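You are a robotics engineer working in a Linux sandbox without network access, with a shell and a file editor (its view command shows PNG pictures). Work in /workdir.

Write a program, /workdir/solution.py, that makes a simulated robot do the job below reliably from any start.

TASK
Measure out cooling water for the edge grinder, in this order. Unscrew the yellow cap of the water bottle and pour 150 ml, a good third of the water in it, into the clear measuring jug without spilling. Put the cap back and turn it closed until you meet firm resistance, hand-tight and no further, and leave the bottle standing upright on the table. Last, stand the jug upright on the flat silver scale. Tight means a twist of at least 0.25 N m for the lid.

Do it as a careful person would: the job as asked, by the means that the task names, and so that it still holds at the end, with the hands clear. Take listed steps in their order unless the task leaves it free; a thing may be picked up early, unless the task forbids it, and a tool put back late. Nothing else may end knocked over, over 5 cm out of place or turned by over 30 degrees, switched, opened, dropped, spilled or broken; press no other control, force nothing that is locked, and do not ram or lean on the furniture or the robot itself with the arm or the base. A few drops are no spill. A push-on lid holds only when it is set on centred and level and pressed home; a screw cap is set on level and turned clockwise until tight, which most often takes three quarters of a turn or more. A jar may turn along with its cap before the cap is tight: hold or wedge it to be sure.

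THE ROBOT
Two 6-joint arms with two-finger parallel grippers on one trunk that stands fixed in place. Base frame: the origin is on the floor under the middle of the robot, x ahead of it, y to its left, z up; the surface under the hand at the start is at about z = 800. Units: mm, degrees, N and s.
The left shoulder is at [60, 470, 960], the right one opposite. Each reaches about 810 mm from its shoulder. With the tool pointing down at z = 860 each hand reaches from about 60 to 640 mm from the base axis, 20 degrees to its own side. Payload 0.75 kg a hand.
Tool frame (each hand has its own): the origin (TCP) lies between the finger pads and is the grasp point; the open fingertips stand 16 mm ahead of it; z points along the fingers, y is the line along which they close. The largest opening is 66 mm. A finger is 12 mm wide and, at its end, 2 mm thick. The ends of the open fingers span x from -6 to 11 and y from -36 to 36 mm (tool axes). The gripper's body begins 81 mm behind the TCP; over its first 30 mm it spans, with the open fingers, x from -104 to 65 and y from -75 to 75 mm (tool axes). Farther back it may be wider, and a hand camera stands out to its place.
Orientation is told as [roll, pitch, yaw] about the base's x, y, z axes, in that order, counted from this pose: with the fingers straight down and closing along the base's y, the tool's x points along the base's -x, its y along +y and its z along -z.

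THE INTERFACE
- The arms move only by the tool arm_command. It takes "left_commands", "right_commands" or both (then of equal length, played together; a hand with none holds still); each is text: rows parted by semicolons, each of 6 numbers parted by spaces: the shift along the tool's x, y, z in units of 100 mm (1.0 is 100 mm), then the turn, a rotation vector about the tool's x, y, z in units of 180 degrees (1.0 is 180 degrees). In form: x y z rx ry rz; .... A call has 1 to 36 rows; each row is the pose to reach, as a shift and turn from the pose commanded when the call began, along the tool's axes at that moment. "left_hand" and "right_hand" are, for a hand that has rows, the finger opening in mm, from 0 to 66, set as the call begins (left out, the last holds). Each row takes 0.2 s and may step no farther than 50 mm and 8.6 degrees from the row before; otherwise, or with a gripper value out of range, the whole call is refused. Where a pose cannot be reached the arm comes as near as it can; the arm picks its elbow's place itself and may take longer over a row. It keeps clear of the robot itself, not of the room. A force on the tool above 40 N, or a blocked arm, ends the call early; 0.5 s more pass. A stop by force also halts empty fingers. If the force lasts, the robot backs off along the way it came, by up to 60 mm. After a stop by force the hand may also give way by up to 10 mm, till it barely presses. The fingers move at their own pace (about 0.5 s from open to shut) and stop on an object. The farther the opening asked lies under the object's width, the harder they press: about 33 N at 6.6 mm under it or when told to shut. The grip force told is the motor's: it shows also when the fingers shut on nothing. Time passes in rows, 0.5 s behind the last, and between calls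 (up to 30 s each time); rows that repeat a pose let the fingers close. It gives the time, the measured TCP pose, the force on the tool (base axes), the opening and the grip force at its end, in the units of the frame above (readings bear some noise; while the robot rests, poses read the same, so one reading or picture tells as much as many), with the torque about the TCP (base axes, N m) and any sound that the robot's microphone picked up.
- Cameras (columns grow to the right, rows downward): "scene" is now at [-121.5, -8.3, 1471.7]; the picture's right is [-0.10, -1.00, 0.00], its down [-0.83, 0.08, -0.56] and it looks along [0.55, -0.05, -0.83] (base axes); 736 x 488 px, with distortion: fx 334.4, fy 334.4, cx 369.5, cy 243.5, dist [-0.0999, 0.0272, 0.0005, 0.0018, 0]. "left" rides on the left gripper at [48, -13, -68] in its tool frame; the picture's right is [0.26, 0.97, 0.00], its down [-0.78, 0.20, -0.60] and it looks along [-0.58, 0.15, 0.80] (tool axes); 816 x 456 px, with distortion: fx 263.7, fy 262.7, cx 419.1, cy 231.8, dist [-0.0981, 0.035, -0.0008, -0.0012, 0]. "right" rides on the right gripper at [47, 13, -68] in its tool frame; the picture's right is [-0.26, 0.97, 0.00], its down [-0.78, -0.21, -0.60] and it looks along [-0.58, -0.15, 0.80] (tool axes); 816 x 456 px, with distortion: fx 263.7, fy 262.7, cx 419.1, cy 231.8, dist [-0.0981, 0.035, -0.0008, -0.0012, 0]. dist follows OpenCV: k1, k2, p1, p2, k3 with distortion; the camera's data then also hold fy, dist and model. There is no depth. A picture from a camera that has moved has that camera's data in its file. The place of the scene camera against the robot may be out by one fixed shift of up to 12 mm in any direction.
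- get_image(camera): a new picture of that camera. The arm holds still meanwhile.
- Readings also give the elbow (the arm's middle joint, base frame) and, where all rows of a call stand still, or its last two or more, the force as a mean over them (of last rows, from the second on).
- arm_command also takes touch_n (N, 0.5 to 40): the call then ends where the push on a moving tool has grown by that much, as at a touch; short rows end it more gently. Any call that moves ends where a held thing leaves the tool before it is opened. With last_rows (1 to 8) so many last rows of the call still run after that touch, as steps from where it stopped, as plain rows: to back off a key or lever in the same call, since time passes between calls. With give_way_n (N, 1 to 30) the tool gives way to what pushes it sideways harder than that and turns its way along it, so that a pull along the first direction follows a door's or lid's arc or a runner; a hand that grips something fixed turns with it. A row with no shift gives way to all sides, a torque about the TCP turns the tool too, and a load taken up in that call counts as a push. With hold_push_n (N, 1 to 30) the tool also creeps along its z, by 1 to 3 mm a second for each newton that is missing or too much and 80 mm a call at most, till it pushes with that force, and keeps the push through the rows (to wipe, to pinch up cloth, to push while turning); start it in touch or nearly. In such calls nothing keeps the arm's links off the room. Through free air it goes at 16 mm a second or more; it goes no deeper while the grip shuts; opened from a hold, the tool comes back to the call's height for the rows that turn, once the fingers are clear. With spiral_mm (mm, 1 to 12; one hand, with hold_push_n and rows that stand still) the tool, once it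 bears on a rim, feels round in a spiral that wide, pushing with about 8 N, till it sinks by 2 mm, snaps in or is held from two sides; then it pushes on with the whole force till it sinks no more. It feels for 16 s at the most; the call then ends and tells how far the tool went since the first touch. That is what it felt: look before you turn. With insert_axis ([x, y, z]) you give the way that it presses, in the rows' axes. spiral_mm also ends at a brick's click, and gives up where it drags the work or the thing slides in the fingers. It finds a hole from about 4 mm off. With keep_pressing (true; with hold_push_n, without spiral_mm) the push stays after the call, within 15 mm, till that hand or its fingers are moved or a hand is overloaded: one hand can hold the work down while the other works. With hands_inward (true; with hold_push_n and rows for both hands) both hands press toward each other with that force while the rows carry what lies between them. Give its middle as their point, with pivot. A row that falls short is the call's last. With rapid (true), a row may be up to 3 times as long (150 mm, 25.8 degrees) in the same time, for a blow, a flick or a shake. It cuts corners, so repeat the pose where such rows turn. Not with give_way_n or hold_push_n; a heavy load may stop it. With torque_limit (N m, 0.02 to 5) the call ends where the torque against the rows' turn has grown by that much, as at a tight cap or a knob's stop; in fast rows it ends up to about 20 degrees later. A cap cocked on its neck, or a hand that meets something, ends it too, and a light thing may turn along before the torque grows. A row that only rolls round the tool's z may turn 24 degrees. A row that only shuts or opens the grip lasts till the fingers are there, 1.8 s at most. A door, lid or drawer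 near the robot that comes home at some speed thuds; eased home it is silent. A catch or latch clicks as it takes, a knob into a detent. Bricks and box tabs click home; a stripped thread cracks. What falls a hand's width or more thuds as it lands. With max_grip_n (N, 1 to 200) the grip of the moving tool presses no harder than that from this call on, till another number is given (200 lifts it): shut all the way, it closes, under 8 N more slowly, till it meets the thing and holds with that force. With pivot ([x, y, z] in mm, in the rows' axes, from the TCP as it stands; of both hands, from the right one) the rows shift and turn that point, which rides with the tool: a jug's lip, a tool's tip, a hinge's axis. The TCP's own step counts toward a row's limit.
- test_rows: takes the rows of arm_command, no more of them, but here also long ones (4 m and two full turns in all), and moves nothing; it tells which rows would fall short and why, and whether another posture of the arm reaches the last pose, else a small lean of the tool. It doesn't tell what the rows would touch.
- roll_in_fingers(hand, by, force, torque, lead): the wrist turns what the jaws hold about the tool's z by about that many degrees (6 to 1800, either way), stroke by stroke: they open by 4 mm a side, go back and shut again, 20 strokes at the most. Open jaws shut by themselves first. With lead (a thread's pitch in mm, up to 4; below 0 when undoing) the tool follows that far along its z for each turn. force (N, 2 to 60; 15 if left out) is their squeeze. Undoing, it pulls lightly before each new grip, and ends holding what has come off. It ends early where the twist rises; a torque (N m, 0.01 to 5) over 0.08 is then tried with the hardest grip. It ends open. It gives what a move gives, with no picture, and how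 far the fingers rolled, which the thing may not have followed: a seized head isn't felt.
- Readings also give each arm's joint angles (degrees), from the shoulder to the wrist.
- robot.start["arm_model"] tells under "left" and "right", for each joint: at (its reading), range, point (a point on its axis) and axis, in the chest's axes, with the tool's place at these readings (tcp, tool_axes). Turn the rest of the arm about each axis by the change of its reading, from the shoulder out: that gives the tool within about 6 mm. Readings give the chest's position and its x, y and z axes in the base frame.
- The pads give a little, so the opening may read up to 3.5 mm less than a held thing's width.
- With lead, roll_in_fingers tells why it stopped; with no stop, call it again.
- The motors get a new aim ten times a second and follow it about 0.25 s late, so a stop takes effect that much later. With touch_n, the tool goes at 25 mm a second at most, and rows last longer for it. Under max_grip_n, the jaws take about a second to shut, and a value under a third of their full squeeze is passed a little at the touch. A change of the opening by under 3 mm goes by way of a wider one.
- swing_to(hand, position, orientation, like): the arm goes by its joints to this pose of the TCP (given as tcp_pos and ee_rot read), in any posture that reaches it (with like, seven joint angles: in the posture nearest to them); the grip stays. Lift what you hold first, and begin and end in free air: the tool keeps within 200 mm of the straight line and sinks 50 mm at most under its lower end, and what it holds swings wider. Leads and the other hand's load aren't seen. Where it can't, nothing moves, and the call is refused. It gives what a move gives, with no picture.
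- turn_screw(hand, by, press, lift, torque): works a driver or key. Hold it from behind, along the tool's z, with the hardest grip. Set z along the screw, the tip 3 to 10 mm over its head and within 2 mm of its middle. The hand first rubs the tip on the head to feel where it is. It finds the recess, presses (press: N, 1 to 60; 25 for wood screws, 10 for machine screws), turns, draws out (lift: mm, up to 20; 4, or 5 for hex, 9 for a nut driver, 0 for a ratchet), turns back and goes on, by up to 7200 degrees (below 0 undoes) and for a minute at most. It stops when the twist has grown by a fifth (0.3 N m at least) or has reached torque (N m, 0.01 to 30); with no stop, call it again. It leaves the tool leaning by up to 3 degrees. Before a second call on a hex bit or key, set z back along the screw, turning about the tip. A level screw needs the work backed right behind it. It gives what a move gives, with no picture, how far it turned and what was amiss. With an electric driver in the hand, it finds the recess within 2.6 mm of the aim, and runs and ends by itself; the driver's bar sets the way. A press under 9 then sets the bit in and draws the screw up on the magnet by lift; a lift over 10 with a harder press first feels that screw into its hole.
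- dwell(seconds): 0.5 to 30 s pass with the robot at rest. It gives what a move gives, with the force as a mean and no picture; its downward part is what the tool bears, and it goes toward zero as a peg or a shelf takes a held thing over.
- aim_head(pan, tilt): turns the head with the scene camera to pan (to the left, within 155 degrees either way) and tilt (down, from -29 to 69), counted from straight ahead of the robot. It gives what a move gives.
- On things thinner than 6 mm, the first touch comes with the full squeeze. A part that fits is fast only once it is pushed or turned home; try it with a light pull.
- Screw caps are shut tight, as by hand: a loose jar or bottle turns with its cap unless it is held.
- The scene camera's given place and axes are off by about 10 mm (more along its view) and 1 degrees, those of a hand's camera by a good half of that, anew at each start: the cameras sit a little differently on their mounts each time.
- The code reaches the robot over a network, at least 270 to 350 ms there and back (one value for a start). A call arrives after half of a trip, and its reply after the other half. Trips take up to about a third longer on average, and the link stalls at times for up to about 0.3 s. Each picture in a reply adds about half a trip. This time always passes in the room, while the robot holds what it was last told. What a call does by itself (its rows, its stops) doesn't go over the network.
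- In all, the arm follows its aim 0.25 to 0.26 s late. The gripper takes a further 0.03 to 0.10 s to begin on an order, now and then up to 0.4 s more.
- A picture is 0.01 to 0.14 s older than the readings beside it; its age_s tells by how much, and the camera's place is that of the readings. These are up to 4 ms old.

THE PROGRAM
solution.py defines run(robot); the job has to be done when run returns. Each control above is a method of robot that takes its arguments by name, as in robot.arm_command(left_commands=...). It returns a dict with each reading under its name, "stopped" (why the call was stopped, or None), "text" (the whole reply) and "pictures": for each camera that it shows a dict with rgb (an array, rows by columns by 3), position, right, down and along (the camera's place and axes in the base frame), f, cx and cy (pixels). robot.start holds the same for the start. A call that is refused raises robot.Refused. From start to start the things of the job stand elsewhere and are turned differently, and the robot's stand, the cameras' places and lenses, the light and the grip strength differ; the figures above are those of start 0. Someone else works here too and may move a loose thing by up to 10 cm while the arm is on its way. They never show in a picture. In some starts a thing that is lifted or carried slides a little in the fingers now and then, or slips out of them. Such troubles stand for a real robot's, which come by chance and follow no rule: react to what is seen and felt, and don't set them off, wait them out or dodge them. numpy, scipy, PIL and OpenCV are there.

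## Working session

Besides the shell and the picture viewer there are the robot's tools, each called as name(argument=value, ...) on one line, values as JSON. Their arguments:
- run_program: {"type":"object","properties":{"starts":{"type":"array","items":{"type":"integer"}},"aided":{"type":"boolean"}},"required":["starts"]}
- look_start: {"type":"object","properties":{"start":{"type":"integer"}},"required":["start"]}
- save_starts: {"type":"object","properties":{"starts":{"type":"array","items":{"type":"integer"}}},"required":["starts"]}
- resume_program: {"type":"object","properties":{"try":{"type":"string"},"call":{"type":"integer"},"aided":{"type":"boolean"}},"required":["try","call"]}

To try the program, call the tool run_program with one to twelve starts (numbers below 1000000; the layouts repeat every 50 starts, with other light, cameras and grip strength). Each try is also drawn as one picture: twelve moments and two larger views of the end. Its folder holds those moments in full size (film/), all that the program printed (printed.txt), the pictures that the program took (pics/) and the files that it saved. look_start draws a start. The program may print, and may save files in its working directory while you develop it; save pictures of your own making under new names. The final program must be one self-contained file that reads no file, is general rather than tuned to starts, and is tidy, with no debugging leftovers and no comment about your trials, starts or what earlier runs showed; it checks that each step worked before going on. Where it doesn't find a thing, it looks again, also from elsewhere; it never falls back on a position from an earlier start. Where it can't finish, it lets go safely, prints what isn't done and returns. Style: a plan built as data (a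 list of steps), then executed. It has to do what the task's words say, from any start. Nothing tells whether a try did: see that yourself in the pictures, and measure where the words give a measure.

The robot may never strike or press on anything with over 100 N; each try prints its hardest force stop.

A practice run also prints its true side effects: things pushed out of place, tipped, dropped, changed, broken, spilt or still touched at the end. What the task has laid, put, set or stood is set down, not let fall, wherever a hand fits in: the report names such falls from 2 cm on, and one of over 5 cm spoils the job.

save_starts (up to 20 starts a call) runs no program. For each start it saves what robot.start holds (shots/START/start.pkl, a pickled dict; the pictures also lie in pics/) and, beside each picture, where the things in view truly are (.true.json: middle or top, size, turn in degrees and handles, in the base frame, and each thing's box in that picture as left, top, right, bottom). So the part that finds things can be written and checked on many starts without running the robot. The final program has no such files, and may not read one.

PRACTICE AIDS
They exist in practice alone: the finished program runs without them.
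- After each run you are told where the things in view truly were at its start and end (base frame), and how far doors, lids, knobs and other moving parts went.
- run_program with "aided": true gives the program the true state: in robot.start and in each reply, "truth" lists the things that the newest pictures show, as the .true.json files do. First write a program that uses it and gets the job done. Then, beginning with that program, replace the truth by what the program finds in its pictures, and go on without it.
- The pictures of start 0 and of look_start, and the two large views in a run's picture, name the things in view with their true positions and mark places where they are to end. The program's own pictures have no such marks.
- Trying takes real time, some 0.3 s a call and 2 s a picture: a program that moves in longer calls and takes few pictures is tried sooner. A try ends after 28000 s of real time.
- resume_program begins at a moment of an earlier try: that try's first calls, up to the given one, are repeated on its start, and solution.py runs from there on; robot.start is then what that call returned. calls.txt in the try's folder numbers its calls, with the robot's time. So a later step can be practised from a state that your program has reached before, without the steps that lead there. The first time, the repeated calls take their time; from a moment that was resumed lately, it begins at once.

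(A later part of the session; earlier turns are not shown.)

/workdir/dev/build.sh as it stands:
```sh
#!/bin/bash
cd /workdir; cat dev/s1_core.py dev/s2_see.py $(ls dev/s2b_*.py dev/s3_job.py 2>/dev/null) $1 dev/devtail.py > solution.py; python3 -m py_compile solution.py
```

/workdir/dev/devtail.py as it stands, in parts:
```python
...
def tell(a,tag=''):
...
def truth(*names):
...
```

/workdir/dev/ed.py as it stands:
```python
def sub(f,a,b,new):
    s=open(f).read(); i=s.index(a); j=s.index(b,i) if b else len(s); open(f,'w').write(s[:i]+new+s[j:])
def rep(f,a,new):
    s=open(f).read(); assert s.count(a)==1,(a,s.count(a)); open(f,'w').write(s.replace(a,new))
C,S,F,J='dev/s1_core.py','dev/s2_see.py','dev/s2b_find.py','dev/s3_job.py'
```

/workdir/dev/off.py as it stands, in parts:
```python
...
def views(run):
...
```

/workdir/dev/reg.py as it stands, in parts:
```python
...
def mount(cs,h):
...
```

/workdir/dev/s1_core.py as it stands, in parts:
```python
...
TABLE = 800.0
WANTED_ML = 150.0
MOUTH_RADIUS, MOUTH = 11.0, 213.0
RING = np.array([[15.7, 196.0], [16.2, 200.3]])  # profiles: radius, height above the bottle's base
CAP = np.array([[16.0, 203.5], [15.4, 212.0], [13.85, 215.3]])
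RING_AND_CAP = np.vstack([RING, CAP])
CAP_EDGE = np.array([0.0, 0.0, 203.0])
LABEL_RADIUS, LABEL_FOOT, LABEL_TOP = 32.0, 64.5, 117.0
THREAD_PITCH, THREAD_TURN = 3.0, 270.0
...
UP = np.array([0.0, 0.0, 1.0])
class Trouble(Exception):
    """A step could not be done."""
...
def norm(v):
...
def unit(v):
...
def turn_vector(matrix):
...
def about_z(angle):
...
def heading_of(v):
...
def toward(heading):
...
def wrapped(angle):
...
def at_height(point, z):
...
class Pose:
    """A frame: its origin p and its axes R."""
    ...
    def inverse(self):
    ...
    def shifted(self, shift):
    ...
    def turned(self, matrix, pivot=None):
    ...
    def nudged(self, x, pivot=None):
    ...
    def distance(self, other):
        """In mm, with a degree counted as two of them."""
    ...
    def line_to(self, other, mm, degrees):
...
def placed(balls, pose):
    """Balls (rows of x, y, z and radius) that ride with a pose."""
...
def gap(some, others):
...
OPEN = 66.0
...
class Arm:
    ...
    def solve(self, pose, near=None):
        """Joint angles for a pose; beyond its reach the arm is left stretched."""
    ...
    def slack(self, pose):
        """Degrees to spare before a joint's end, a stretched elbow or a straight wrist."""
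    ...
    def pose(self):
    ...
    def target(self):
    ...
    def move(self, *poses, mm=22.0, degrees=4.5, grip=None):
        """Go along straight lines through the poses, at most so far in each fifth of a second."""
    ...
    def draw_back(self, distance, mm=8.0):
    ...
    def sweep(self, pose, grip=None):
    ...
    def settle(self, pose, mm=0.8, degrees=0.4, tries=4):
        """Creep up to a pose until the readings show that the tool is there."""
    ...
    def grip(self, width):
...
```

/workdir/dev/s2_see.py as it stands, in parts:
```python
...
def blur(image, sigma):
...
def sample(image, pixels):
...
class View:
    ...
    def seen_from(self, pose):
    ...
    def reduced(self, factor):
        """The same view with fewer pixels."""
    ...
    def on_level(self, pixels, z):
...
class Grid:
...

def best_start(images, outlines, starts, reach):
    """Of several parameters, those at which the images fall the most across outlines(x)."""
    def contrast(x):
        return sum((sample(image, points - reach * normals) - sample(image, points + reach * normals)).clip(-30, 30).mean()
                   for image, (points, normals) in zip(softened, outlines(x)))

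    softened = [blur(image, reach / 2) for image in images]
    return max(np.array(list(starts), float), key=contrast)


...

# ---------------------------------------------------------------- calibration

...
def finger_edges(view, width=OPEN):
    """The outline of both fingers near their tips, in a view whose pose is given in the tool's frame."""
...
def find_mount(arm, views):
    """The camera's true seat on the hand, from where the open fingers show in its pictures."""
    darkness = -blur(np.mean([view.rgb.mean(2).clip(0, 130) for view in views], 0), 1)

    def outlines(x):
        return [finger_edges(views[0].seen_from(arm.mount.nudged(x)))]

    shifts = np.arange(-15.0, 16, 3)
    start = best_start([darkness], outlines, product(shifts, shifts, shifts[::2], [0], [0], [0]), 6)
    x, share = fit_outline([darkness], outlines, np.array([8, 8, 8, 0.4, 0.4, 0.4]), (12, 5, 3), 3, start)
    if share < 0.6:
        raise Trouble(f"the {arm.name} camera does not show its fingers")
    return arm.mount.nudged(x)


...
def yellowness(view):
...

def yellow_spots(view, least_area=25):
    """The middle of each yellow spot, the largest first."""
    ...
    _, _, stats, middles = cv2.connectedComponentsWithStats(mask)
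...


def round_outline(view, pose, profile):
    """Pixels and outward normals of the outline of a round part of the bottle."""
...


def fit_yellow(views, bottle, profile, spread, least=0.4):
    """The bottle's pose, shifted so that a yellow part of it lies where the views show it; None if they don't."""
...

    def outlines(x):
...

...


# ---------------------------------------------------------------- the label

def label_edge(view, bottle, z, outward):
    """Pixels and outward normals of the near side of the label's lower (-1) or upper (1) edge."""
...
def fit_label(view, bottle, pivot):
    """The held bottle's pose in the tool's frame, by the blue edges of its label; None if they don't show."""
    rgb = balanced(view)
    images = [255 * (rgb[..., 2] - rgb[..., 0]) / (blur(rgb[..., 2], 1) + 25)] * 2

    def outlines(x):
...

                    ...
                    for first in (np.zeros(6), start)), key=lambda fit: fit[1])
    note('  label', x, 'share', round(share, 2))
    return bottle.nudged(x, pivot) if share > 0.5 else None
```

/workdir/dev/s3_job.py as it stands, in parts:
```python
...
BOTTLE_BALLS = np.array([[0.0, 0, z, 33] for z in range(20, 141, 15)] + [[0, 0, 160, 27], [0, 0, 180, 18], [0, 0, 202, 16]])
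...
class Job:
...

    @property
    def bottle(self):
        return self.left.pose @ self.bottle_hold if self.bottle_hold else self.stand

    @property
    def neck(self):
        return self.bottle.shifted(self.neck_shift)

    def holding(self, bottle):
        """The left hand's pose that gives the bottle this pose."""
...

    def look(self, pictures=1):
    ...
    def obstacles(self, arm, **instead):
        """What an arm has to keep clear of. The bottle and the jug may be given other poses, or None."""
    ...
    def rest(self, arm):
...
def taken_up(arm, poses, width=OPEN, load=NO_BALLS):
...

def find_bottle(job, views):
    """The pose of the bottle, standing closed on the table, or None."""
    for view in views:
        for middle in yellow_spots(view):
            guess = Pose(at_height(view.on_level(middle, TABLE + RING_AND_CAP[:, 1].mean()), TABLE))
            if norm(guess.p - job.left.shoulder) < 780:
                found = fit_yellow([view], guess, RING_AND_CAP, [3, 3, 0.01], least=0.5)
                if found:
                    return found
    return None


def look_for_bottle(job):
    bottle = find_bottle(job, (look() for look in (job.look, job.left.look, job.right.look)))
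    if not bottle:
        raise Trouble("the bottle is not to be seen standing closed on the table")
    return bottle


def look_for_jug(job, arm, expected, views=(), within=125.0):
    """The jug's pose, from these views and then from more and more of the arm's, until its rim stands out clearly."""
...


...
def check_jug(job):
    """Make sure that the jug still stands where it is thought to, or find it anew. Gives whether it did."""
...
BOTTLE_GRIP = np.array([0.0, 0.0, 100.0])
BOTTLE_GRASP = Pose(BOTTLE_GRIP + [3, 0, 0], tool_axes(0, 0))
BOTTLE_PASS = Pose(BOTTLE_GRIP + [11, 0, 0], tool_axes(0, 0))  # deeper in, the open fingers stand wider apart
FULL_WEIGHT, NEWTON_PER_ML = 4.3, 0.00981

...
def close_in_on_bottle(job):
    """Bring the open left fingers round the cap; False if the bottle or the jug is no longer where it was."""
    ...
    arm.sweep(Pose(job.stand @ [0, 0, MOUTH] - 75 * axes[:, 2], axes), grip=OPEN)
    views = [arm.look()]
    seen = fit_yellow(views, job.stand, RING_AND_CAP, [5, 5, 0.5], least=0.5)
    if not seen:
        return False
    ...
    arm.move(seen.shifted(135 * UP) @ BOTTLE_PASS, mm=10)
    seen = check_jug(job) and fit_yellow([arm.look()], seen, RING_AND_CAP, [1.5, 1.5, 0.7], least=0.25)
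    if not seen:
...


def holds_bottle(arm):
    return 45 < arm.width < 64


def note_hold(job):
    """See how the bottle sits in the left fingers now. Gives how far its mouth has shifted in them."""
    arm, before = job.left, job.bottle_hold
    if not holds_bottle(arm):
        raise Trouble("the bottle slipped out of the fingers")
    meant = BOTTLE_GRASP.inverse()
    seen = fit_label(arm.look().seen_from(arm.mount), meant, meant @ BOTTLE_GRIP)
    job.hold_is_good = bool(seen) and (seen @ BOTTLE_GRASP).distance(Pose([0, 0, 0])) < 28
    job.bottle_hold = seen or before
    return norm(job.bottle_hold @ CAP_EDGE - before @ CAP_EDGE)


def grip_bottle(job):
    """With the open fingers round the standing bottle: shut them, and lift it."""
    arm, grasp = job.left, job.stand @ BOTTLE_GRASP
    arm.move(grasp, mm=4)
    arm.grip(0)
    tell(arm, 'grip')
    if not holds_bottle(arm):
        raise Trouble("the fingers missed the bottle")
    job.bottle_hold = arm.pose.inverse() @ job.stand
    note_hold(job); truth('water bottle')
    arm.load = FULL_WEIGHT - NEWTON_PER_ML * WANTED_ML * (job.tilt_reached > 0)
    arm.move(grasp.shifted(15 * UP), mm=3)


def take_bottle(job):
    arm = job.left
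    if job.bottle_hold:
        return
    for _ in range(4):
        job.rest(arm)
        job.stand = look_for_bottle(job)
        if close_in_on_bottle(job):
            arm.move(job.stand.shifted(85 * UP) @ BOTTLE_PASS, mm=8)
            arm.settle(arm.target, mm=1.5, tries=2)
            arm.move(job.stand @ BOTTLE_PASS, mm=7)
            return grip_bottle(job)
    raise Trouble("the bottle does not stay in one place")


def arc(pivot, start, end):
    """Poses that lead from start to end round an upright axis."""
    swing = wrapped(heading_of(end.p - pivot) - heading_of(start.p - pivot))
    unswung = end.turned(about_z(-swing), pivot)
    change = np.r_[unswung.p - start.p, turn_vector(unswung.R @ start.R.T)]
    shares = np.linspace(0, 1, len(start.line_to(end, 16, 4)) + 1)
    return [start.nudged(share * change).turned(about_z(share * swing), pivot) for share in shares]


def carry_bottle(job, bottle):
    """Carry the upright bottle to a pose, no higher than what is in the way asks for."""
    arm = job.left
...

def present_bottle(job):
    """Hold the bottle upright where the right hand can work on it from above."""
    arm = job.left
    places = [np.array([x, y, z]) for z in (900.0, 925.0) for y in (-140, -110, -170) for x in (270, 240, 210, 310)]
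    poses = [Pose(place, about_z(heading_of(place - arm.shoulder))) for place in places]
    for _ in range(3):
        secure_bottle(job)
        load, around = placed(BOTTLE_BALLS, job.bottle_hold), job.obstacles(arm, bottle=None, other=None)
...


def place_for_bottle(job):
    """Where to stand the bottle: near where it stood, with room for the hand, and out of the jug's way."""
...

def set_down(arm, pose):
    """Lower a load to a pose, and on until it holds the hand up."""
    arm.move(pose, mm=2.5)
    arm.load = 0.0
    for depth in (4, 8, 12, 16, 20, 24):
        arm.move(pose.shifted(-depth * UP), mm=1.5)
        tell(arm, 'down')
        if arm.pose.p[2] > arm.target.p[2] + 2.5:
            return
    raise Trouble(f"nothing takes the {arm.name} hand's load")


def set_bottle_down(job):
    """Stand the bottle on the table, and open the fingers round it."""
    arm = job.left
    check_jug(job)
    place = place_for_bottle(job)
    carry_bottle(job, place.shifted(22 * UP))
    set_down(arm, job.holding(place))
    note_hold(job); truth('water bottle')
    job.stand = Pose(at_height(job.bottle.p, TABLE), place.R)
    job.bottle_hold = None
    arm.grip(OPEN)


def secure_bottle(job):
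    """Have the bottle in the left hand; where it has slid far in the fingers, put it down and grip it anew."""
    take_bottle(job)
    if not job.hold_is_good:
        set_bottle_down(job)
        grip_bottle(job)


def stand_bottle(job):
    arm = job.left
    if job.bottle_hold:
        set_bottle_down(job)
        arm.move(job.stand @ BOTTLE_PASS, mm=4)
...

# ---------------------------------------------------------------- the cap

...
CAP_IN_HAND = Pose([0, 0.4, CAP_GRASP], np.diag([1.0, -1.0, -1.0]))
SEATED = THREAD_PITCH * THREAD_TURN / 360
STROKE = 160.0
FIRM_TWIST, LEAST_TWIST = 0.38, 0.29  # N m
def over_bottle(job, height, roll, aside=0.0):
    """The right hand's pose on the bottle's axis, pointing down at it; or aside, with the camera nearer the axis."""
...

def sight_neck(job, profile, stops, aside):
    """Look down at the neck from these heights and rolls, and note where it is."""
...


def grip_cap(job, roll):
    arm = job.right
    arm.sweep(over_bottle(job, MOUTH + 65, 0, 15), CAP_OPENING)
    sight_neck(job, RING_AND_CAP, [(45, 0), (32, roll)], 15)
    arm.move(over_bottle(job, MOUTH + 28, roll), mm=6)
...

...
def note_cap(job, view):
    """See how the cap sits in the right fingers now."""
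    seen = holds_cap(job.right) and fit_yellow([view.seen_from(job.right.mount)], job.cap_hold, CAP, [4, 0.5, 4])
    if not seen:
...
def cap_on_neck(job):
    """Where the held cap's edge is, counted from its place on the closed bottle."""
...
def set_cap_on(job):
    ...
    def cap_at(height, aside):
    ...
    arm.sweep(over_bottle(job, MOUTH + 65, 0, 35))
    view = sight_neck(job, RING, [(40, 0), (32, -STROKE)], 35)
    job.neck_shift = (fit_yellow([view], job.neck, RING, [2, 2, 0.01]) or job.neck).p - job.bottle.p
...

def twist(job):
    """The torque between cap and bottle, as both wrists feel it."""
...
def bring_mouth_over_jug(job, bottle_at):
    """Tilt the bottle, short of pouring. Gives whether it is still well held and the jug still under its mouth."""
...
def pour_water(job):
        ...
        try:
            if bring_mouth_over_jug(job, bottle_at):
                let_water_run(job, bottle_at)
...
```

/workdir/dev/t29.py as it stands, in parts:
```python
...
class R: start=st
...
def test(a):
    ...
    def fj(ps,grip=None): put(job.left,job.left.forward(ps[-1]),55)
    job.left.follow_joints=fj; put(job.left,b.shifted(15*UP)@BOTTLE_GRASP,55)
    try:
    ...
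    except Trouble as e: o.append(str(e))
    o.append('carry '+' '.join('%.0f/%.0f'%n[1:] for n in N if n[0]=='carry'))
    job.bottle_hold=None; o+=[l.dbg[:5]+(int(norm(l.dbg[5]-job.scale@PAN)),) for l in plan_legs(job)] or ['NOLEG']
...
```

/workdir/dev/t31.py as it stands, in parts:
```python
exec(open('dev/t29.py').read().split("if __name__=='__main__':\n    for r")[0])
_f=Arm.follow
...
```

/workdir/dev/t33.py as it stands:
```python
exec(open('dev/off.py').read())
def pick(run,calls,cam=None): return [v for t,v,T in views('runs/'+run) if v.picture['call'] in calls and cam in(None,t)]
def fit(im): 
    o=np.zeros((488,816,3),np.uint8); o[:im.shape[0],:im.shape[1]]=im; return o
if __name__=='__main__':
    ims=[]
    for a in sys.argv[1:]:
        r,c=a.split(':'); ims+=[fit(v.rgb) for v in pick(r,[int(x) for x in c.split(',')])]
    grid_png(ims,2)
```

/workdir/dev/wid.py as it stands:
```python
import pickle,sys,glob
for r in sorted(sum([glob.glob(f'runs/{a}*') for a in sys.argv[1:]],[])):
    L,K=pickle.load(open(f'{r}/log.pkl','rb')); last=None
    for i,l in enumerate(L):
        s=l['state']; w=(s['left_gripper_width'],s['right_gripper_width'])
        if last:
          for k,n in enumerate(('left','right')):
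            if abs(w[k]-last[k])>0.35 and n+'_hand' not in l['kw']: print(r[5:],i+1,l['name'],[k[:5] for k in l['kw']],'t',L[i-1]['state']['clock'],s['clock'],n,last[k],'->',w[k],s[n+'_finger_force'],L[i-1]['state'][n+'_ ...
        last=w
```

View /workdir/dev/m.png

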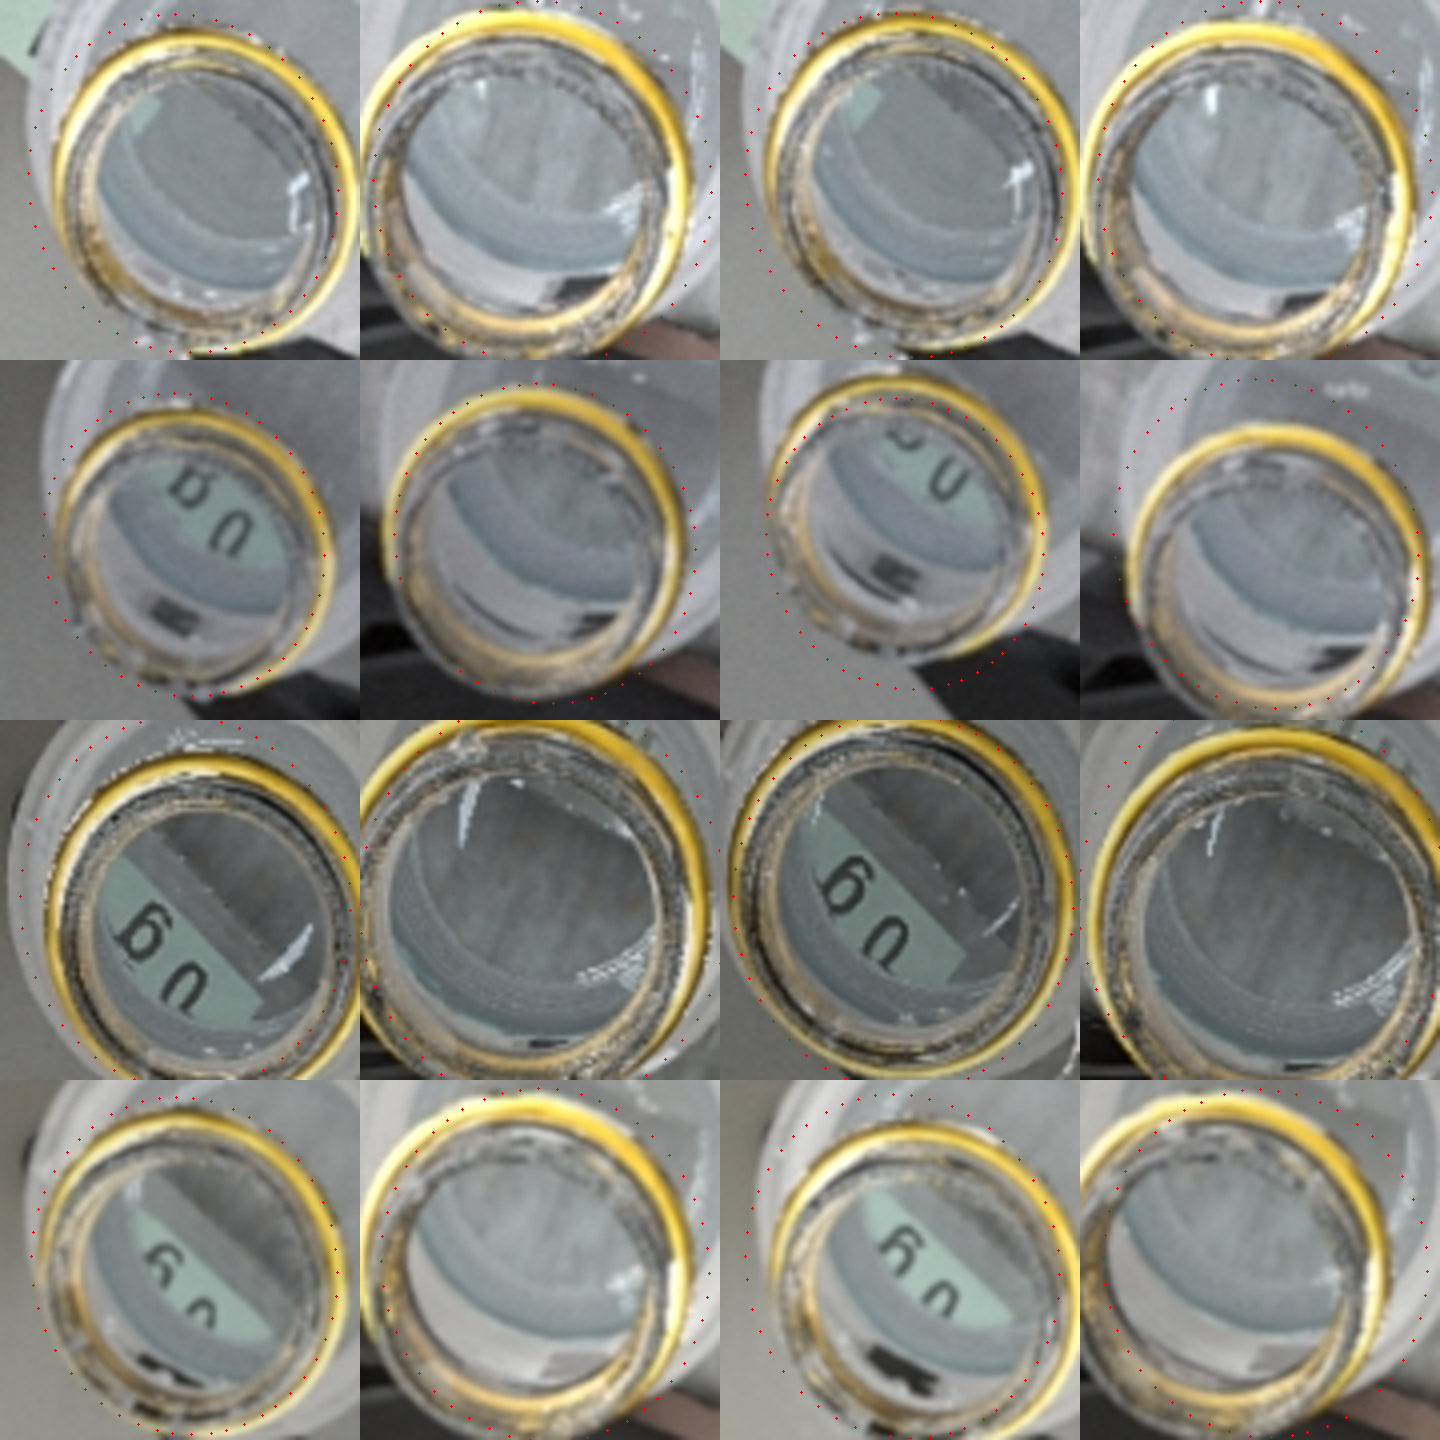

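```bash
cd /workdir
cat > dev/t36.py <<'E'
exec(open('dev/off.py').read())
out=[]
def note(*a): out.append(a)
for s in (0,9,16,18):
    V=views(f'runs/014_start{s}'); t,v,T=V[-3]
    print(s,T['water bottle']['centre'])
    for t,v,T in V[-3:-1]:
      for m in yellow_spots(v,10):
        g=Pose(at_height(v.on_level(m,TABLE+198),TABLE)); out.clear()
        if norm(g.p-[60,470,960])<780: fit_yellow([v],g,RING*[.97,1],[4,4,.01]); print('  ',t,*out[0])
    o=[]
    for t,v,T in V:
        if t=='left' and 50<v.picture['width']<62:
            m=BOTTLE_GRASP.inverse(); out.clear(); fit_label(v.seen_from(Pose(*v.picture['tool']).inverse()@v.pose),m,m@BOTTLE_GRIP); o.append('%d %s %.2f'%(v.picture['call'],out[0][1][[0,1,2,4,5]],out[0][3]))
    print(' | '.join(o))
E
python3 dev/t36.py
```

```text
0 [450.0, 163.0, 906.0]
   left   yellow 2 [449.6 158.9 800. ] moved [10.4 -6.1  0. ] share 0.5 1
45 [ 1.8  1.9  3.8 -0.8 -0.2] 0.82 | 69 [ 2.4  1.9  3.3  0.2 -0.7] 0.78 | 73 [ 2.4  1.8  3.3  0.1 -0.7] 0.87 | 96 [ 2.7  1.5  2.5  0.5 -0.8] 0.92 | 98 [ 2.1  1.5  2.8 -0.3 -0.4] 0.77 | 105 [ 2.5  1.3  2.6  0.2 -0.4] 0.87 | 110 [ 3.3  1.1  2.1  1.2 -0.5] 0.87 | 115 [ 3.8  0.9  1.8  1.8 -0.9] 0.82 | 120 [ 2.2  1.6  2.7 -0.1 -0.5] 0.88 | 198 [ 3.5  1.2  2.1 -5.3  0. ] 0.93 | 204 [ 3.5  1.2  2.1 -5.4  0.1] 0.95 | 281 [ 3.2  1.2  1.9 -4.9  0.2] 0.93 | 287 [ 3.3  1.2  1.8 -5.2  0.1] 0.93 | 365 [ 3.2  1.2  1.7 -4.3 -0. ] 0.95 | 374 [ 5.   1.2 -1.7 -6.2 -0.6] 0.80 | 379 [ 4.6  1.1 -1.7 -5.  -0.5] 0.80
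9 [504.0, 206.0, 906.0]
   left   yellow 2 [502.  206.9 800. ] moved [  5.  -12.5   0. ] share 0.46 1
46 [ 1.5  1.5  1.4  0.3 -0.4] 0.83 | 50 [ 2.4  0.5 -0.6 -1.9 -0.6] 0.93 | 75 [ 2.9  0.6 -0.9 -1.5 -0.7] 0.87 | 77 [ 2.9  0.5 -1.  -1.4 -0.5] 0.78 | 84 [ 3.   0.4 -1.  -1.4 -0.5] 0.87 | 92 [ 3.1  0.2 -1.  -1.2 -0.3] 0.88 | 96 [ 2.9  0.3 -0.9 -1.5 -0.3] 0.85 | 101 [ 5.1  0.4 -4.4 -0.6 -0.5] 0.88 | 182 [ 4.4  0.4 -4.6  0.1 -0.2] 0.90 | 188 [ 4.3  0.5 -4.5  0.  -0.2] 0.87 | 265 [ 4.2  0.5 -4.8  0.6 -0.1] 0.92 | 271 [ 3.9  0.5 -4.6 -0.2  0. ] 0.88 | 345 [ 4.2  0.3 -4.8  0.2  0.2] 0.90 | 354 [ 3.1  1.  -3.3 -1.1  0.2] 0.45 | 357 [ 3.8  0.5 -4.7 -0.2  0.1] 0.92
16 [449.0, 202.0, 906.0]
   left   yellow 2 [446.7 200.5 800. ] moved [11. -6.  0.] share 0.6 1
45 [ 1.4  0.8  4.2  0.8 -0.8] 0.80 | 49 [ 0.7  0.8  4.6  0.1 -0.6] 0.92 | 71 [ 0.3  0.9  4.8 -0.3 -0.7] 0.87 | 73 [-0.   0.9  4.9 -0.7 -0.4] 0.77 | 77 [ 1.1  0.5  4.3  0.6 -0.5] 0.88 | 82 [ 1.3  0.5  4.1  0.8 -0.5] 0.87 | 86 [ 2.   0.3  3.8  1.4 -0.6] 0.90 | 91 [ 1.2  0.7  4.2  0.6 -0.8] 0.87 | 166 [ 0.7  0.8  4.1  1.1 -0.8] 0.88 | 172 [ 0.8  0.8  4.1  1.  -0.8] 0.88 | 245 [ 2.2  0.7  3.3 -1.8 -0.9] 0.90 | 251 [ 1.5  0.8  3.6 -2.7 -0.7] 0.87 | 326 [ 1.4  0.8  3.1 -2.7 -0.5] 0.90 | 335 [ 2.4  0.9  2.6 -1.4 -0.9] 0.83 | 339 [ 1.6  0.9  2.8 -0.3 -0.7] 0.82
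18 [287.0, 289.0, 906.0]
   left   yellow 2 [279.2 291.3 800. ] moved [  8.8 -10.7   0. ] share 0.46 1
   left   yellow 2 [279.2 291.3 800. ] moved [-10.9   8.7   0. ] share 0.48 1
50 [-3.5  2.6  1.  -1.6 -0.4] 0.80 | 54 [-2.7  2.3  0.4 -0.9 -0.3] 0.92 | 75 [-2.8  2.2  0.4 -1.  -0.1] 0.95 | 77 [-1.1  2.  -0.6  0.5 -0.1] 0.87 | 81 [-2.4  1.8  0.2 -0.6  0.3] 0.92 | 86 [-1.   1.9 -0.6  0.5  0.2] 0.85 | 92 [-1.2  1.9 -0.6  0.3  0.2] 0.87 | 97 [-3.1  2.4  0.5 -1.2 -0.3] 0.88 | 178 [-2.8  2.4  0.2 -2.  -0.3] 0.93 | 184 [-2.7  2.4  0.2 -2.  -0.3] 0.92 | 191 [-2.5  2.4  0.1 -1.9 -0.4] 0.92 | 197 [-2.8  2.4  0.2 -2.1 -0.3] 0.92 | 277 [-2.6  2.4  0.1 -2.2 -0.4] 0.92 | 286 [-2.9  2.3  0.2 -2.4 -0.2] 0.93 | 289 [-2.7  2.4  0.1 -2.  -0.4] 0.93
```

```bash
cd /workdir && for s in 0 9 18; do grep "\] tilt" runs/014_start$s/n.txt | uniq; done; python3 - <<'E'
exec(open('dev/ed.py').read())
rep(C,"RING_AND_CAP = np.vstack([RING, CAP])\n","RING_AND_CAP = np.vstack([RING, CAP])\nBARE_RING = RING - [0.6, 0]  # seen from above, its edge is dark\n")
rep(J,"""    def holding(self""",'''    @property
    def yellow(self):
        """The profile of what is yellow on the bottle."""
        return BARE_RING if self.cap_hold else RING_AND_CAP

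    def holding(self''')
sub(J,"def find_bottle","def look_for_jug",'''def find_bottle(job, views):
    """The pose of the bottle, standing on the table, or None."""
    for view in views:
        for middle in yellow_spots(view):
            guess = Pose(at_height(view.on_level(middle, TABLE + job.yellow[:, 1].mean()), TABLE))
            if norm(guess.p - job.left.shoulder) < 780:
                found = fit_yellow(view, guess, job.yellow, [7, 7, 0.01])
                if found:
                    return found
    return None


def look_for_bottle(job):
    bottle = find_bottle(job, (look() for look in (job.look, job.left.look, job.right.look)))
    if not bottle:
        raise Trouble("the bottle is not to be seen standing on the table")
    return bottle


''')
sub(S,"def yellow_spots","def round_outline",'''def yellow_spots(view):
    """The middle of each yellow spot, the largest first."""
    mask = cv2.morphologyEx((yellowness(view)[1] > 0.4).astype(np.uint8), cv2.MORPH_CLOSE, np.ones((3, 3), np.uint8))
    _, _, stats, middles = cv2.connectedComponentsWithStats(mask)
    areas = stats[1:, cv2.CC_STAT_AREA]
    return [middles[1 + k] for k in np.argsort(-areas) if areas[k] >= 12]


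''')
sub(S,"def fit_yellow","# ---------------------------------------------------------------- the label",'''def fit_yellow(view, bottle, profile, spread, least=0.42):
    """The bottle's pose, shifted so that a yellow part of it lies where the view shows it; None if it doesn't."""
    spread = np.array(spread, float)
    view = view.reduced(view.focal[0] / norm(bottle @ CAP_EDGE - view.pose.p) / 2.5)
    image = yellowness(view)[0]

    def outline(x):
        return round_outline(view, bottle.shifted(x), profile)

    shifts = [np.arange(-2 * (limit // 2), limit + 0.01, 2) for limit in np.minimum(2 * spread, [14, 14, 4])]
    x, share = fit_outline(image, outline, spread, (6, 3, 2), 10, best_start(image, outline, product(*shifts), 3))
    note('  yellow', len(profile), bottle.p + x, 'moved', x, 'share', round(share, 2))
    return bottle.shifted(x) if share > least and norm(x / spread) < 6 else None


''')
sub(S,"def best_start","# ---------------------------------------------------------------- calibration",'''def best_start(image, outline, starts, reach):
    """Of several parameters, those at which the image falls the most across outline(x)."""
    def contrast(x):
        points, normals = outline(x)
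        return (sample(soft, points - reach * normals) - sample(soft, points + reach * normals)).clip(-30, 30).mean()

    soft = blur(image, reach / 2)
    return max(np.array(list(starts), float), key=contrast)


def fit_outline(image, outline, spread, reaches, least_step, x):
    """Fit parameters so that outline(x) lies where the image falls along the outline's normals.

    Gives the parameters and the share of the outline's points that then lie on an edge.
    """
    for reach in reaches:
        offsets = np.arange(-reach, reach + 0.01, 0.1)
        points, normals = outline(x)
        probes = points[:, None] + offsets[:, None] * normals[:, None]
        fall = sample(image, probes - normals[:, None]) - sample(image, probes + normals[:, None])
        targets, found = points + offsets[fall.argmax(1), None] * normals, fall.max(1) > least_step

        def misses(y):
            return ((outline(y)[0] - targets) * normals).sum(1) * found

        loss = "soft_l1" if reach == reaches[0] else "cauchy"
        x = least_squares(lambda y: np.r_[misses(y) / 0.5, y / spread], x, loss=loss).x
    return x, np.mean(found & (abs(misses(x)) < 1))


''')
sub(S,"    def outlines(x):\n        return [finger_edges","    if share < 0.6",'''    def outline(x):
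        return finger_edges(views[0].seen_from(arm.mount.nudged(x)))

    shifts = np.arange(-15.0, 16, 3)
    start = best_start(darkness, outline, product(shifts, shifts, shifts[::2], [0], [0], [0]), 6)
    x, share = fit_outline(darkness, outline, np.array([8, 8, 8, 0.4, 0.4, 0.4]), (12, 5, 3), 3, start)
''')
sub(S,"    images = [255 * (rgb","    note('  label'",'''    image = 255 * (rgb[..., 2] - rgb[..., 0]) / (blur(rgb[..., 2], 1) + 25)

    def outline(x):
        edges = [label_edge(view, bottle.nudged(x, pivot), z, outward) for z, outward in ((LABEL_FOOT, -1), (LABEL_TOP, 1))]
        return tuple(np.vstack(part) for part in zip(*edges))

    starts = product(np.arange(-15, 15.1, 1.5), [0], range(-12, 13, 3), [0], range(-12, 13, 3), [0])
    x, share = max((fit_outline(image, outline, np.array([10, 1, 10, 0.01, 10, 2]), (12, 6, 3, 2), 8, first)
                    for first in (np.zeros(6), best_start(image, outline, starts, 4))), key=lambda fit: fit[1])
''')
s=open(J).read()
s=s.replace("fit_yellow([arm.look()],","fit_yellow(arm.look(),").replace("fit_yellow([view.seen_from(job.right.mount)],","fit_yellow(view.seen_from(job.right.mount),")
open(J,'w').write(s)
rep(J,"""    views = [arm.look()]
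    seen = fit_yellow(views, job.stand, RING_AND_CAP, [5, 5, 0.5], least=0.5)
""","""    seen = fit_yellow(arm.look(), job.stand, job.yellow, [5, 5, 0.5], least=0.35)
""")
rep(J,"seen = check_jug(job) and fit_yellow(arm.look(), seen, RING_AND_CAP, [1.5, 1.5, 0.7], least=0.25)\n    if not seen:","""if not job.cap_hold:
        seen = fit_yellow(arm.look(), seen, RING_AND_CAP, [1.5, 1.5, 0.7], least=0.25) and seen
    if not (seen and check_jug(job)):""")
sub(J,"def holds_bottle","def grip_bottle",'''def holds_bottle(arm):
    return 12 < arm.width < 64


def note_hold(job):
    """See how the bottle sits in the left fingers now. Gives whether it sits well."""
    arm, seen = job.left, None
    if not holds_bottle(arm):
        raise Trouble("the bottle slipped out of the fingers")
    if arm.width > 50:
        holds = (BOTTLE_GRASP.inverse(), job.bottle_hold)
        seen = next(filter(None, (fit_label(arm.look().seen_from(arm.mount), hold, hold @ BOTTLE_GRIP) for hold in holds)), None)
    job.bottle_hold = seen or job.bottle_hold
    job.hold_is_good = bool(seen) and (seen @ BOTTLE_GRASP).distance(Pose([0, 0, 0])) < 28
    return job.hold_is_good


''')
sub(J,"def grip_bottle","def present_bottle",'''def grip_bottle(job):
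    """Come down round the bottle from its cap, shut the fingers, and lift it."""
    arm, grasp = job.left, job.stand @ BOTTLE_GRASP
    arm.move(job.stand.shifted(85 * UP) @ BOTTLE_PASS, mm=8)
    arm.settle(arm.target, mm=1.5, tries=2)
    arm.move(job.stand @ BOTTLE_PASS, grasp, mm=6)
    arm.grip(0)
    tell(arm, 'grip')
    if not holds_bottle(arm):
        raise Trouble("the fingers missed the bottle")
    job.bottle_hold = arm.pose.inverse() @ job.stand
    arm.load = FULL_WEIGHT - NEWTON_PER_ML * WANTED_ML * (job.tilt_reached > 0)
    arm.move(grasp.shifted(WORKING_HEIGHT * UP), mm=7)
    note_hold(job); truth('water bottle')


def take_bottle(job):
    """Have the bottle well in the left hand; where it has slid far in the fingers, put it down and take it anew."""
    for _ in range(6):
        if job.bottle_hold and job.hold_is_good:
            return
        if job.bottle_hold:
            set_bottle_down(job)
        job.rest(job.left)
        job.stand = look_for_bottle(job)
        if close_in_on_bottle(job):
            grip_bottle(job)
    raise Trouble("the bottle could not be taken")


def arc(pivot, start, end, bow):
    """Poses that lead from start to end round an upright axis, bowed in toward it."""
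    swing = wrapped(heading_of(end.p - pivot) - heading_of(start.p - pivot))
    unswung = end.turned(about_z(-swing), pivot)
    change = np.r_[unswung.p - start.p, turn_vector(unswung.R @ start.R.T)]
    inward = bow * toward(heading_of(pivot - start.p))
    return [start.nudged(share * change).shifted(np.sin(np.pi * share) * inward).turned(about_z(share * swing), pivot)
            for share in np.linspace(0, 1, len(start.line_to(end, 16, 4)) + 1 + bow // 10)]


def carry_bottle(job, bottle):
    """Carry the upright bottle to a pose, no higher than what is in the way asks for."""
    arm = job.left
    here, there = arm.target, job.holding(bottle)
    load, around = placed(BOTTLE_BALLS, job.bottle_hold), job.obstacles(arm, bottle=None)
    options = []
    for rise, bow in product(range(0, 140, 15), (0, 50, 100)):
        z = max(here.p[2], there.p[2]) + rise
        way = arc(arm.shoulder, *(Pose(at_height(pose.p, z), pose.R) for pose in (here, there)), bow)
        if not options or all(arm.slack(pose) > -3 for pose in way):
            options.append((gap(taken_up(arm, way, arm.width, load), around), way))
            if options[-1][0] > 22:
                break
    spare, way = max(options, key=lambda option: option[0])
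    note('carry', way[0].p[2], spare, bow)
    if spare < 0:
        raise Trouble("there is no room to carry the bottle")
    arm.move(*way, there, mm=20)
    if note_hold(job) and job.holding(bottle).distance(there) > 5:
        arm.move(job.holding(bottle), mm=4, degrees=1.5)


''')
rep(J,"FULL_WEIGHT, NEWTON_PER_ML","WORKING_HEIGHT = 100.0\nFULL_WEIGHT, NEWTON_PER_ML")
rep(J,"places = [np.array([x, y, z]) for z in (900.0, 925.0) for","places = [np.array([x, y, TABLE + WORKING_HEIGHT + z]) for z in (0, 25) for")
sub(J,"def set_down","# ---------------------------------------------------------------- the cap",'''def set_down(arm, pose):
    """Lower a load to a pose, and on until it holds the hand up."""
    arm.move(pose, mm=2.5)
    arm.load = 0.0
    for depth in range(5, 100, 6):
        arm.move(pose.shifted(-depth * UP), mm=2)
        tell(arm, 'down')
        if arm.pose.p[2] > arm.target.p[2] + 2.5:
            return
    raise Trouble(f"nothing takes the {arm.name} hand's load")


def set_bottle_down(job):
    """Stand the bottle on the table and leave it. One that has slid is taken to hang as low as the opening allows."""
    arm = job.left
    if not job.hold_is_good:
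        sunk = np.interp(arm.width, [36, 50, 56], [110, 65, 45])
        job.bottle_hold = BOTTLE_GRASP.inverse() @ Pose(-sunk * UP)
    if norm((arm.target.p - job.stand.p)[:2]) > 25:
        check_jug(job)
        job.stand = place_for_bottle(job)
        carry_bottle(job, job.stand.shifted((22 if job.hold_is_good else 35) * UP))
    set_down(arm, job.holding(job.stand))
    job.bottle_hold = None; arm.look(); truth('water bottle')
    arm.grip(OPEN)
    clear = job.stand.shifted(200 * UP) @ BOTTLE_PASS
    arm.move(Pose(at_height(clear.p, arm.target.p[2] + 8), clear.R), clear, mm=9)
    job.rest(arm)


def stand_bottle(job):
    if job.bottle_hold:
        set_bottle_down(job)
    job.stand = look_for_bottle(job); truth('water bottle', 'lid')


''')
s=open(J).read().replace("secure_bottle(job)","take_bottle(job)"); open(J,'w').write(s)
sub(J,"def sight_neck","def grip_cap",'''def sight_neck(job, stops, aside):
    """Look down at the neck from these heights and rolls, and note where the lines of sight cross."""
    height_spread = 0.01 if job.cap_hold else 5  # the bare ring's height shows poorly; it is known from the cap's
    weights = np.diag(1 / np.square([30, 30, height_spread]))
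    total = weights @ job.neck_shift
    for height, roll in stops:
        job.right.sweep(over_bottle(job, MOUTH + height, roll, aside))
        view = job.right.look()
        seen = fit_yellow(view, job.neck, job.yellow, [7, 7, 2], least=0.35)
        if not seen:
            raise Trouble("the bottle's neck is not to be seen")
        sight = unit(seen @ (job.yellow[:, 1].mean() * UP) - view.pose.p)
        across = (np.eye(3) - 0.98 * np.outer(sight, sight)) / 0.5 ** 2
        weights, total = weights + across, total + across @ (seen.p - job.bottle.p)
        job.neck_shift = np.linalg.solve(weights, total)
        note('neck shift', seen.p - job.bottle.p, job.neck_shift, 'axis', job.neck.R[:, 2] * 57.3)


''')
rep(J,"sight_neck(job, RING_AND_CAP, [","sight_neck(job, [")
sub(J,"    view = sight_neck(job, RING","def twist",'''    sight_neck(job, [(40, 0), (32, -STROKE)], 35)
    arm.move(cap_at(28, np.zeros(3)), mm=6)
    for aside in [np.zeros(3), *(2.2 * toward(np.array([0.0, 180, 60, 240, 120, 300])))]:
        note_cap(job, arm.look())
        arm.move(cap_at(15, aside), mm=4)
        arm.settle(cap_at(15, aside), mm=0.6)
        note('above', cap_on_neck(job)); arm.look(); truth('water bottle', 'lid')
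        arm.move(arm.target @ Pose([0, 0, 15]), mm=1.5)
        note('on', cap_on_neck(job)); tell(arm); tell(job.left); arm.look(); truth('water bottle', 'lid')
        if cap_on_neck(job)[2] < (ON_THREAD + ON_MOUTH) / 2:
            job.cap_hold = None
            return
        arm.draw_back(18, mm=4)
    raise Trouble("the cap does not go onto the neck")


''')
rep(J,"SEATED = THREAD_PITCH * THREAD_TURN / 360\n","ON_THREAD, ON_MOUTH = 3.8, 10.0  # how far above its closed place the loose cap rests\n")
rep(J,'''        note_hold(job)
        if not (job.hold_is_good and check_jug(job)):''','''        if not (note_hold(job) and check_jug(job)):''')
rep(J,"            if bring_mouth_over_jug(job, bottle_at):","            if job.hold_is_good and bring_mouth_over_jug(job, bottle_at):")
rep(J,"""    if job.bottle_hold:
        stand_bottle(job)
""","""    if job.bottle_hold:
        set_bottle_down(job)
""")
s=open('dev/t29.py').read().replace("'%.0f/%.0f'%n[1:]","'%.0f/%.0f/%d'%n[1:]").replace("b.shifted(15*UP)","b.shifted(100*UP)"); open('dev/t29.py','w').write(s)
E
python3 dev/t29.py 0 | cut -c1-250
```

```text
[111 258] tilt 85.25 85.01 84.48
[112 259] tilt 85.51 85.31 84.78
[113 264] tilt 85.51 85.31 84.79
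[114 268] tilt 85.51 85.31 84.79
[93 219] tilt 85.64 85.41 85.07
[94 223] tilt 85.64 85.34 85.0
[95 228] tilt 85.64 85.34 84.99
[87 202] tilt 85.13 84.94 85.13
[88 204] tilt 85.45 85.08 85.27
[89 206] tilt 85.65 85.71 85.9
[90 210] tilt 85.65 85.64 85.83
[91 214] tilt 85.65 85.73 85.92
0 0 side 0/82 [ 270. -140.  900.] ((1, 0, 12), 15) moved 0/82 carry 1000/23/50 1009/67/0 1009/67/0 1000/23/50 ('right', 75, -1, -12, 0, 0) 1s
1 0 side 0/171 [ 270. -140.  900.] ((1, 0, 12), 16) moved 0/171 carry 1000/126/0 1009/72/0 1009/72/0 1000/126/0 ('left', 50, 1, 0, 25, 0) 1s
2 0 side 0/85 [ 270. -140.  900.] ((1, 0, 12), 16) moved 93/153 carry 1000/105/0 1009/72/0 1009/72/0 1000/170/0 ('left', 60, 1, 0, 25, 0) 1s
3 0 side 0/63 [ 270. -140.  900.] ((1, 0, 12), 16) moved 96/125 carry 1000/68/0 1009/73/0 1009/73/0 1000/68/0 ('left', 75, 1, 12, 0, 189) ('right', 75, 1, 0, 0, 0) 1s
4 0 side 0/36 [ 270. -140.  900.] ((1, 0, 12), 16) moved 130/119 carry 1000/61/0 1009/72/0 1009/72/0 1000/134/0 ('left', 42, -1, -36, -25, 0) 1s
5 0 side 0/87 [ 270. -140.  900.] ((1, 0, 12), 16) moved 0/87 carry 1000/47/0 1009/68/0 1009/68/0 1000/47/0 ('right', 60, 1, 0, 0, 0) 1s
6 0 side 0/101 [ 270. -140.  900.] ((1, 0, 12), 16) moved 0/101 carry 1000/50/0 1009/68/0 1009/68/0 1000/50/0 ('right', 75, -1, -12, 0, 0) 1s
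7 0 side 0/42 [ 270. -140.  900.] ((1, 30, 12), 16) moved 90/88 carry 1060/24/100 1009/73/0 1009/73/0 1075/22/100 ('right', 60, -1, -24, 0, 0) 1s
8 0 side 0/92 [ 270. -140.  900.] ((1, 0, 12), 16) moved 0/92 carry 1000/61/0 1009/72/0 1009/72/0 1000/61/0 ('left', 42, 1, 0, 25, 0) 1s
9 0 side 0/60 [ 270. -140.  900.] ((1, 0, 12), 15) moved 0/60 carry 1045/23/100 1009/67/0 1009/67/0 1045/23/100 ('right', 60, -1, -24, 0, 0) 1s
10 0 side 0/135 [ 270. -140.  900.] ((1, 0, 12), 16) moved 0/135 carry 1000/132/0 1009/72/0 1009/72/0 1000/132/0 ('left', 60, 1, 0, 25, 0) 1s
11 0 side 0/109 [ 270. -140.  900.] ((1, 0, 12), 16) moved 0/109 carry 1000/126/0 1009/72/0 1009/72/0 1000/126/0 ('right', 42, -1, -36, 25, 0) 1s
12 0 side 0/54 [ 270. -140.  900.] ((1, 15, 12), 16) moved 91/82 carry 1060/30/100 1009/72/0 1009/72/0 1075/30/100 ('left', 60, -1, 0, -25, 0) 1s
13 0 side 0/92 [ 270. -140.  900.] ((1, 15, 12), 16) moved 99/185 carry 1000/39/0 1009/72/0 1009/72/0 1000/92/0 ('left', 42, 1, 24, 25, 19) 1s
14 0 side 0/67 [ 270. -140.  900.] ((1, 0, 12), 15) moved 0/67 carry 1000/24/100 1009/67/0 1009/67/0 1000/24/100 ('right', 60, -1, -24, 0, 0) 1s
15 0 side 0/54 [ 270. -140.  900.] ((1, 0, 25), 20) moved 0/54 carry 1000/34/50 1022/60/0 1022/60/0 1000/34/50 ('left', 60, 1, 48, 25, 0) 1s
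16 0 side 0/21 [ 270. -140.  900.] ((1, 0, 12), 14) moved 92/84 carry 1060/25/100 1009/67/0 1009/67/0 1000/34/100 ('right', 60, -1, -12, 0, 0) 1s
17 0 side 0/46 [ 270. -140.  900.] ((1, 0, 12), 16) moved 87/126 carry 1000/58/0 1009/70/0 1009/70/0 1000/107/0 ('left', 42, -1, 0, -25, 0) 1s
18 0 side 0/33 [ 270. -140.  900.] ((1, -30, 12), 16) moved 103/95 carry 1090/30/0 1024/22/50 1024/22/50 1090/30/0 ('right', 60, -1, -24, 0, 0) 1s
19 0 side 0/84 [ 270. -140.  900.] ((1, 0, 12), 16) moved 0/84 carry 1000/32/0 1009/72/0 1009/72/0 1000/32/0 ('left', 60, 1, -12, 25, 0) 1s
```

```bash
cd /workdir && dev/build.sh; python3 -m pyflakes solution.py 2>/dev/null | head
```

```text
(no output)
```

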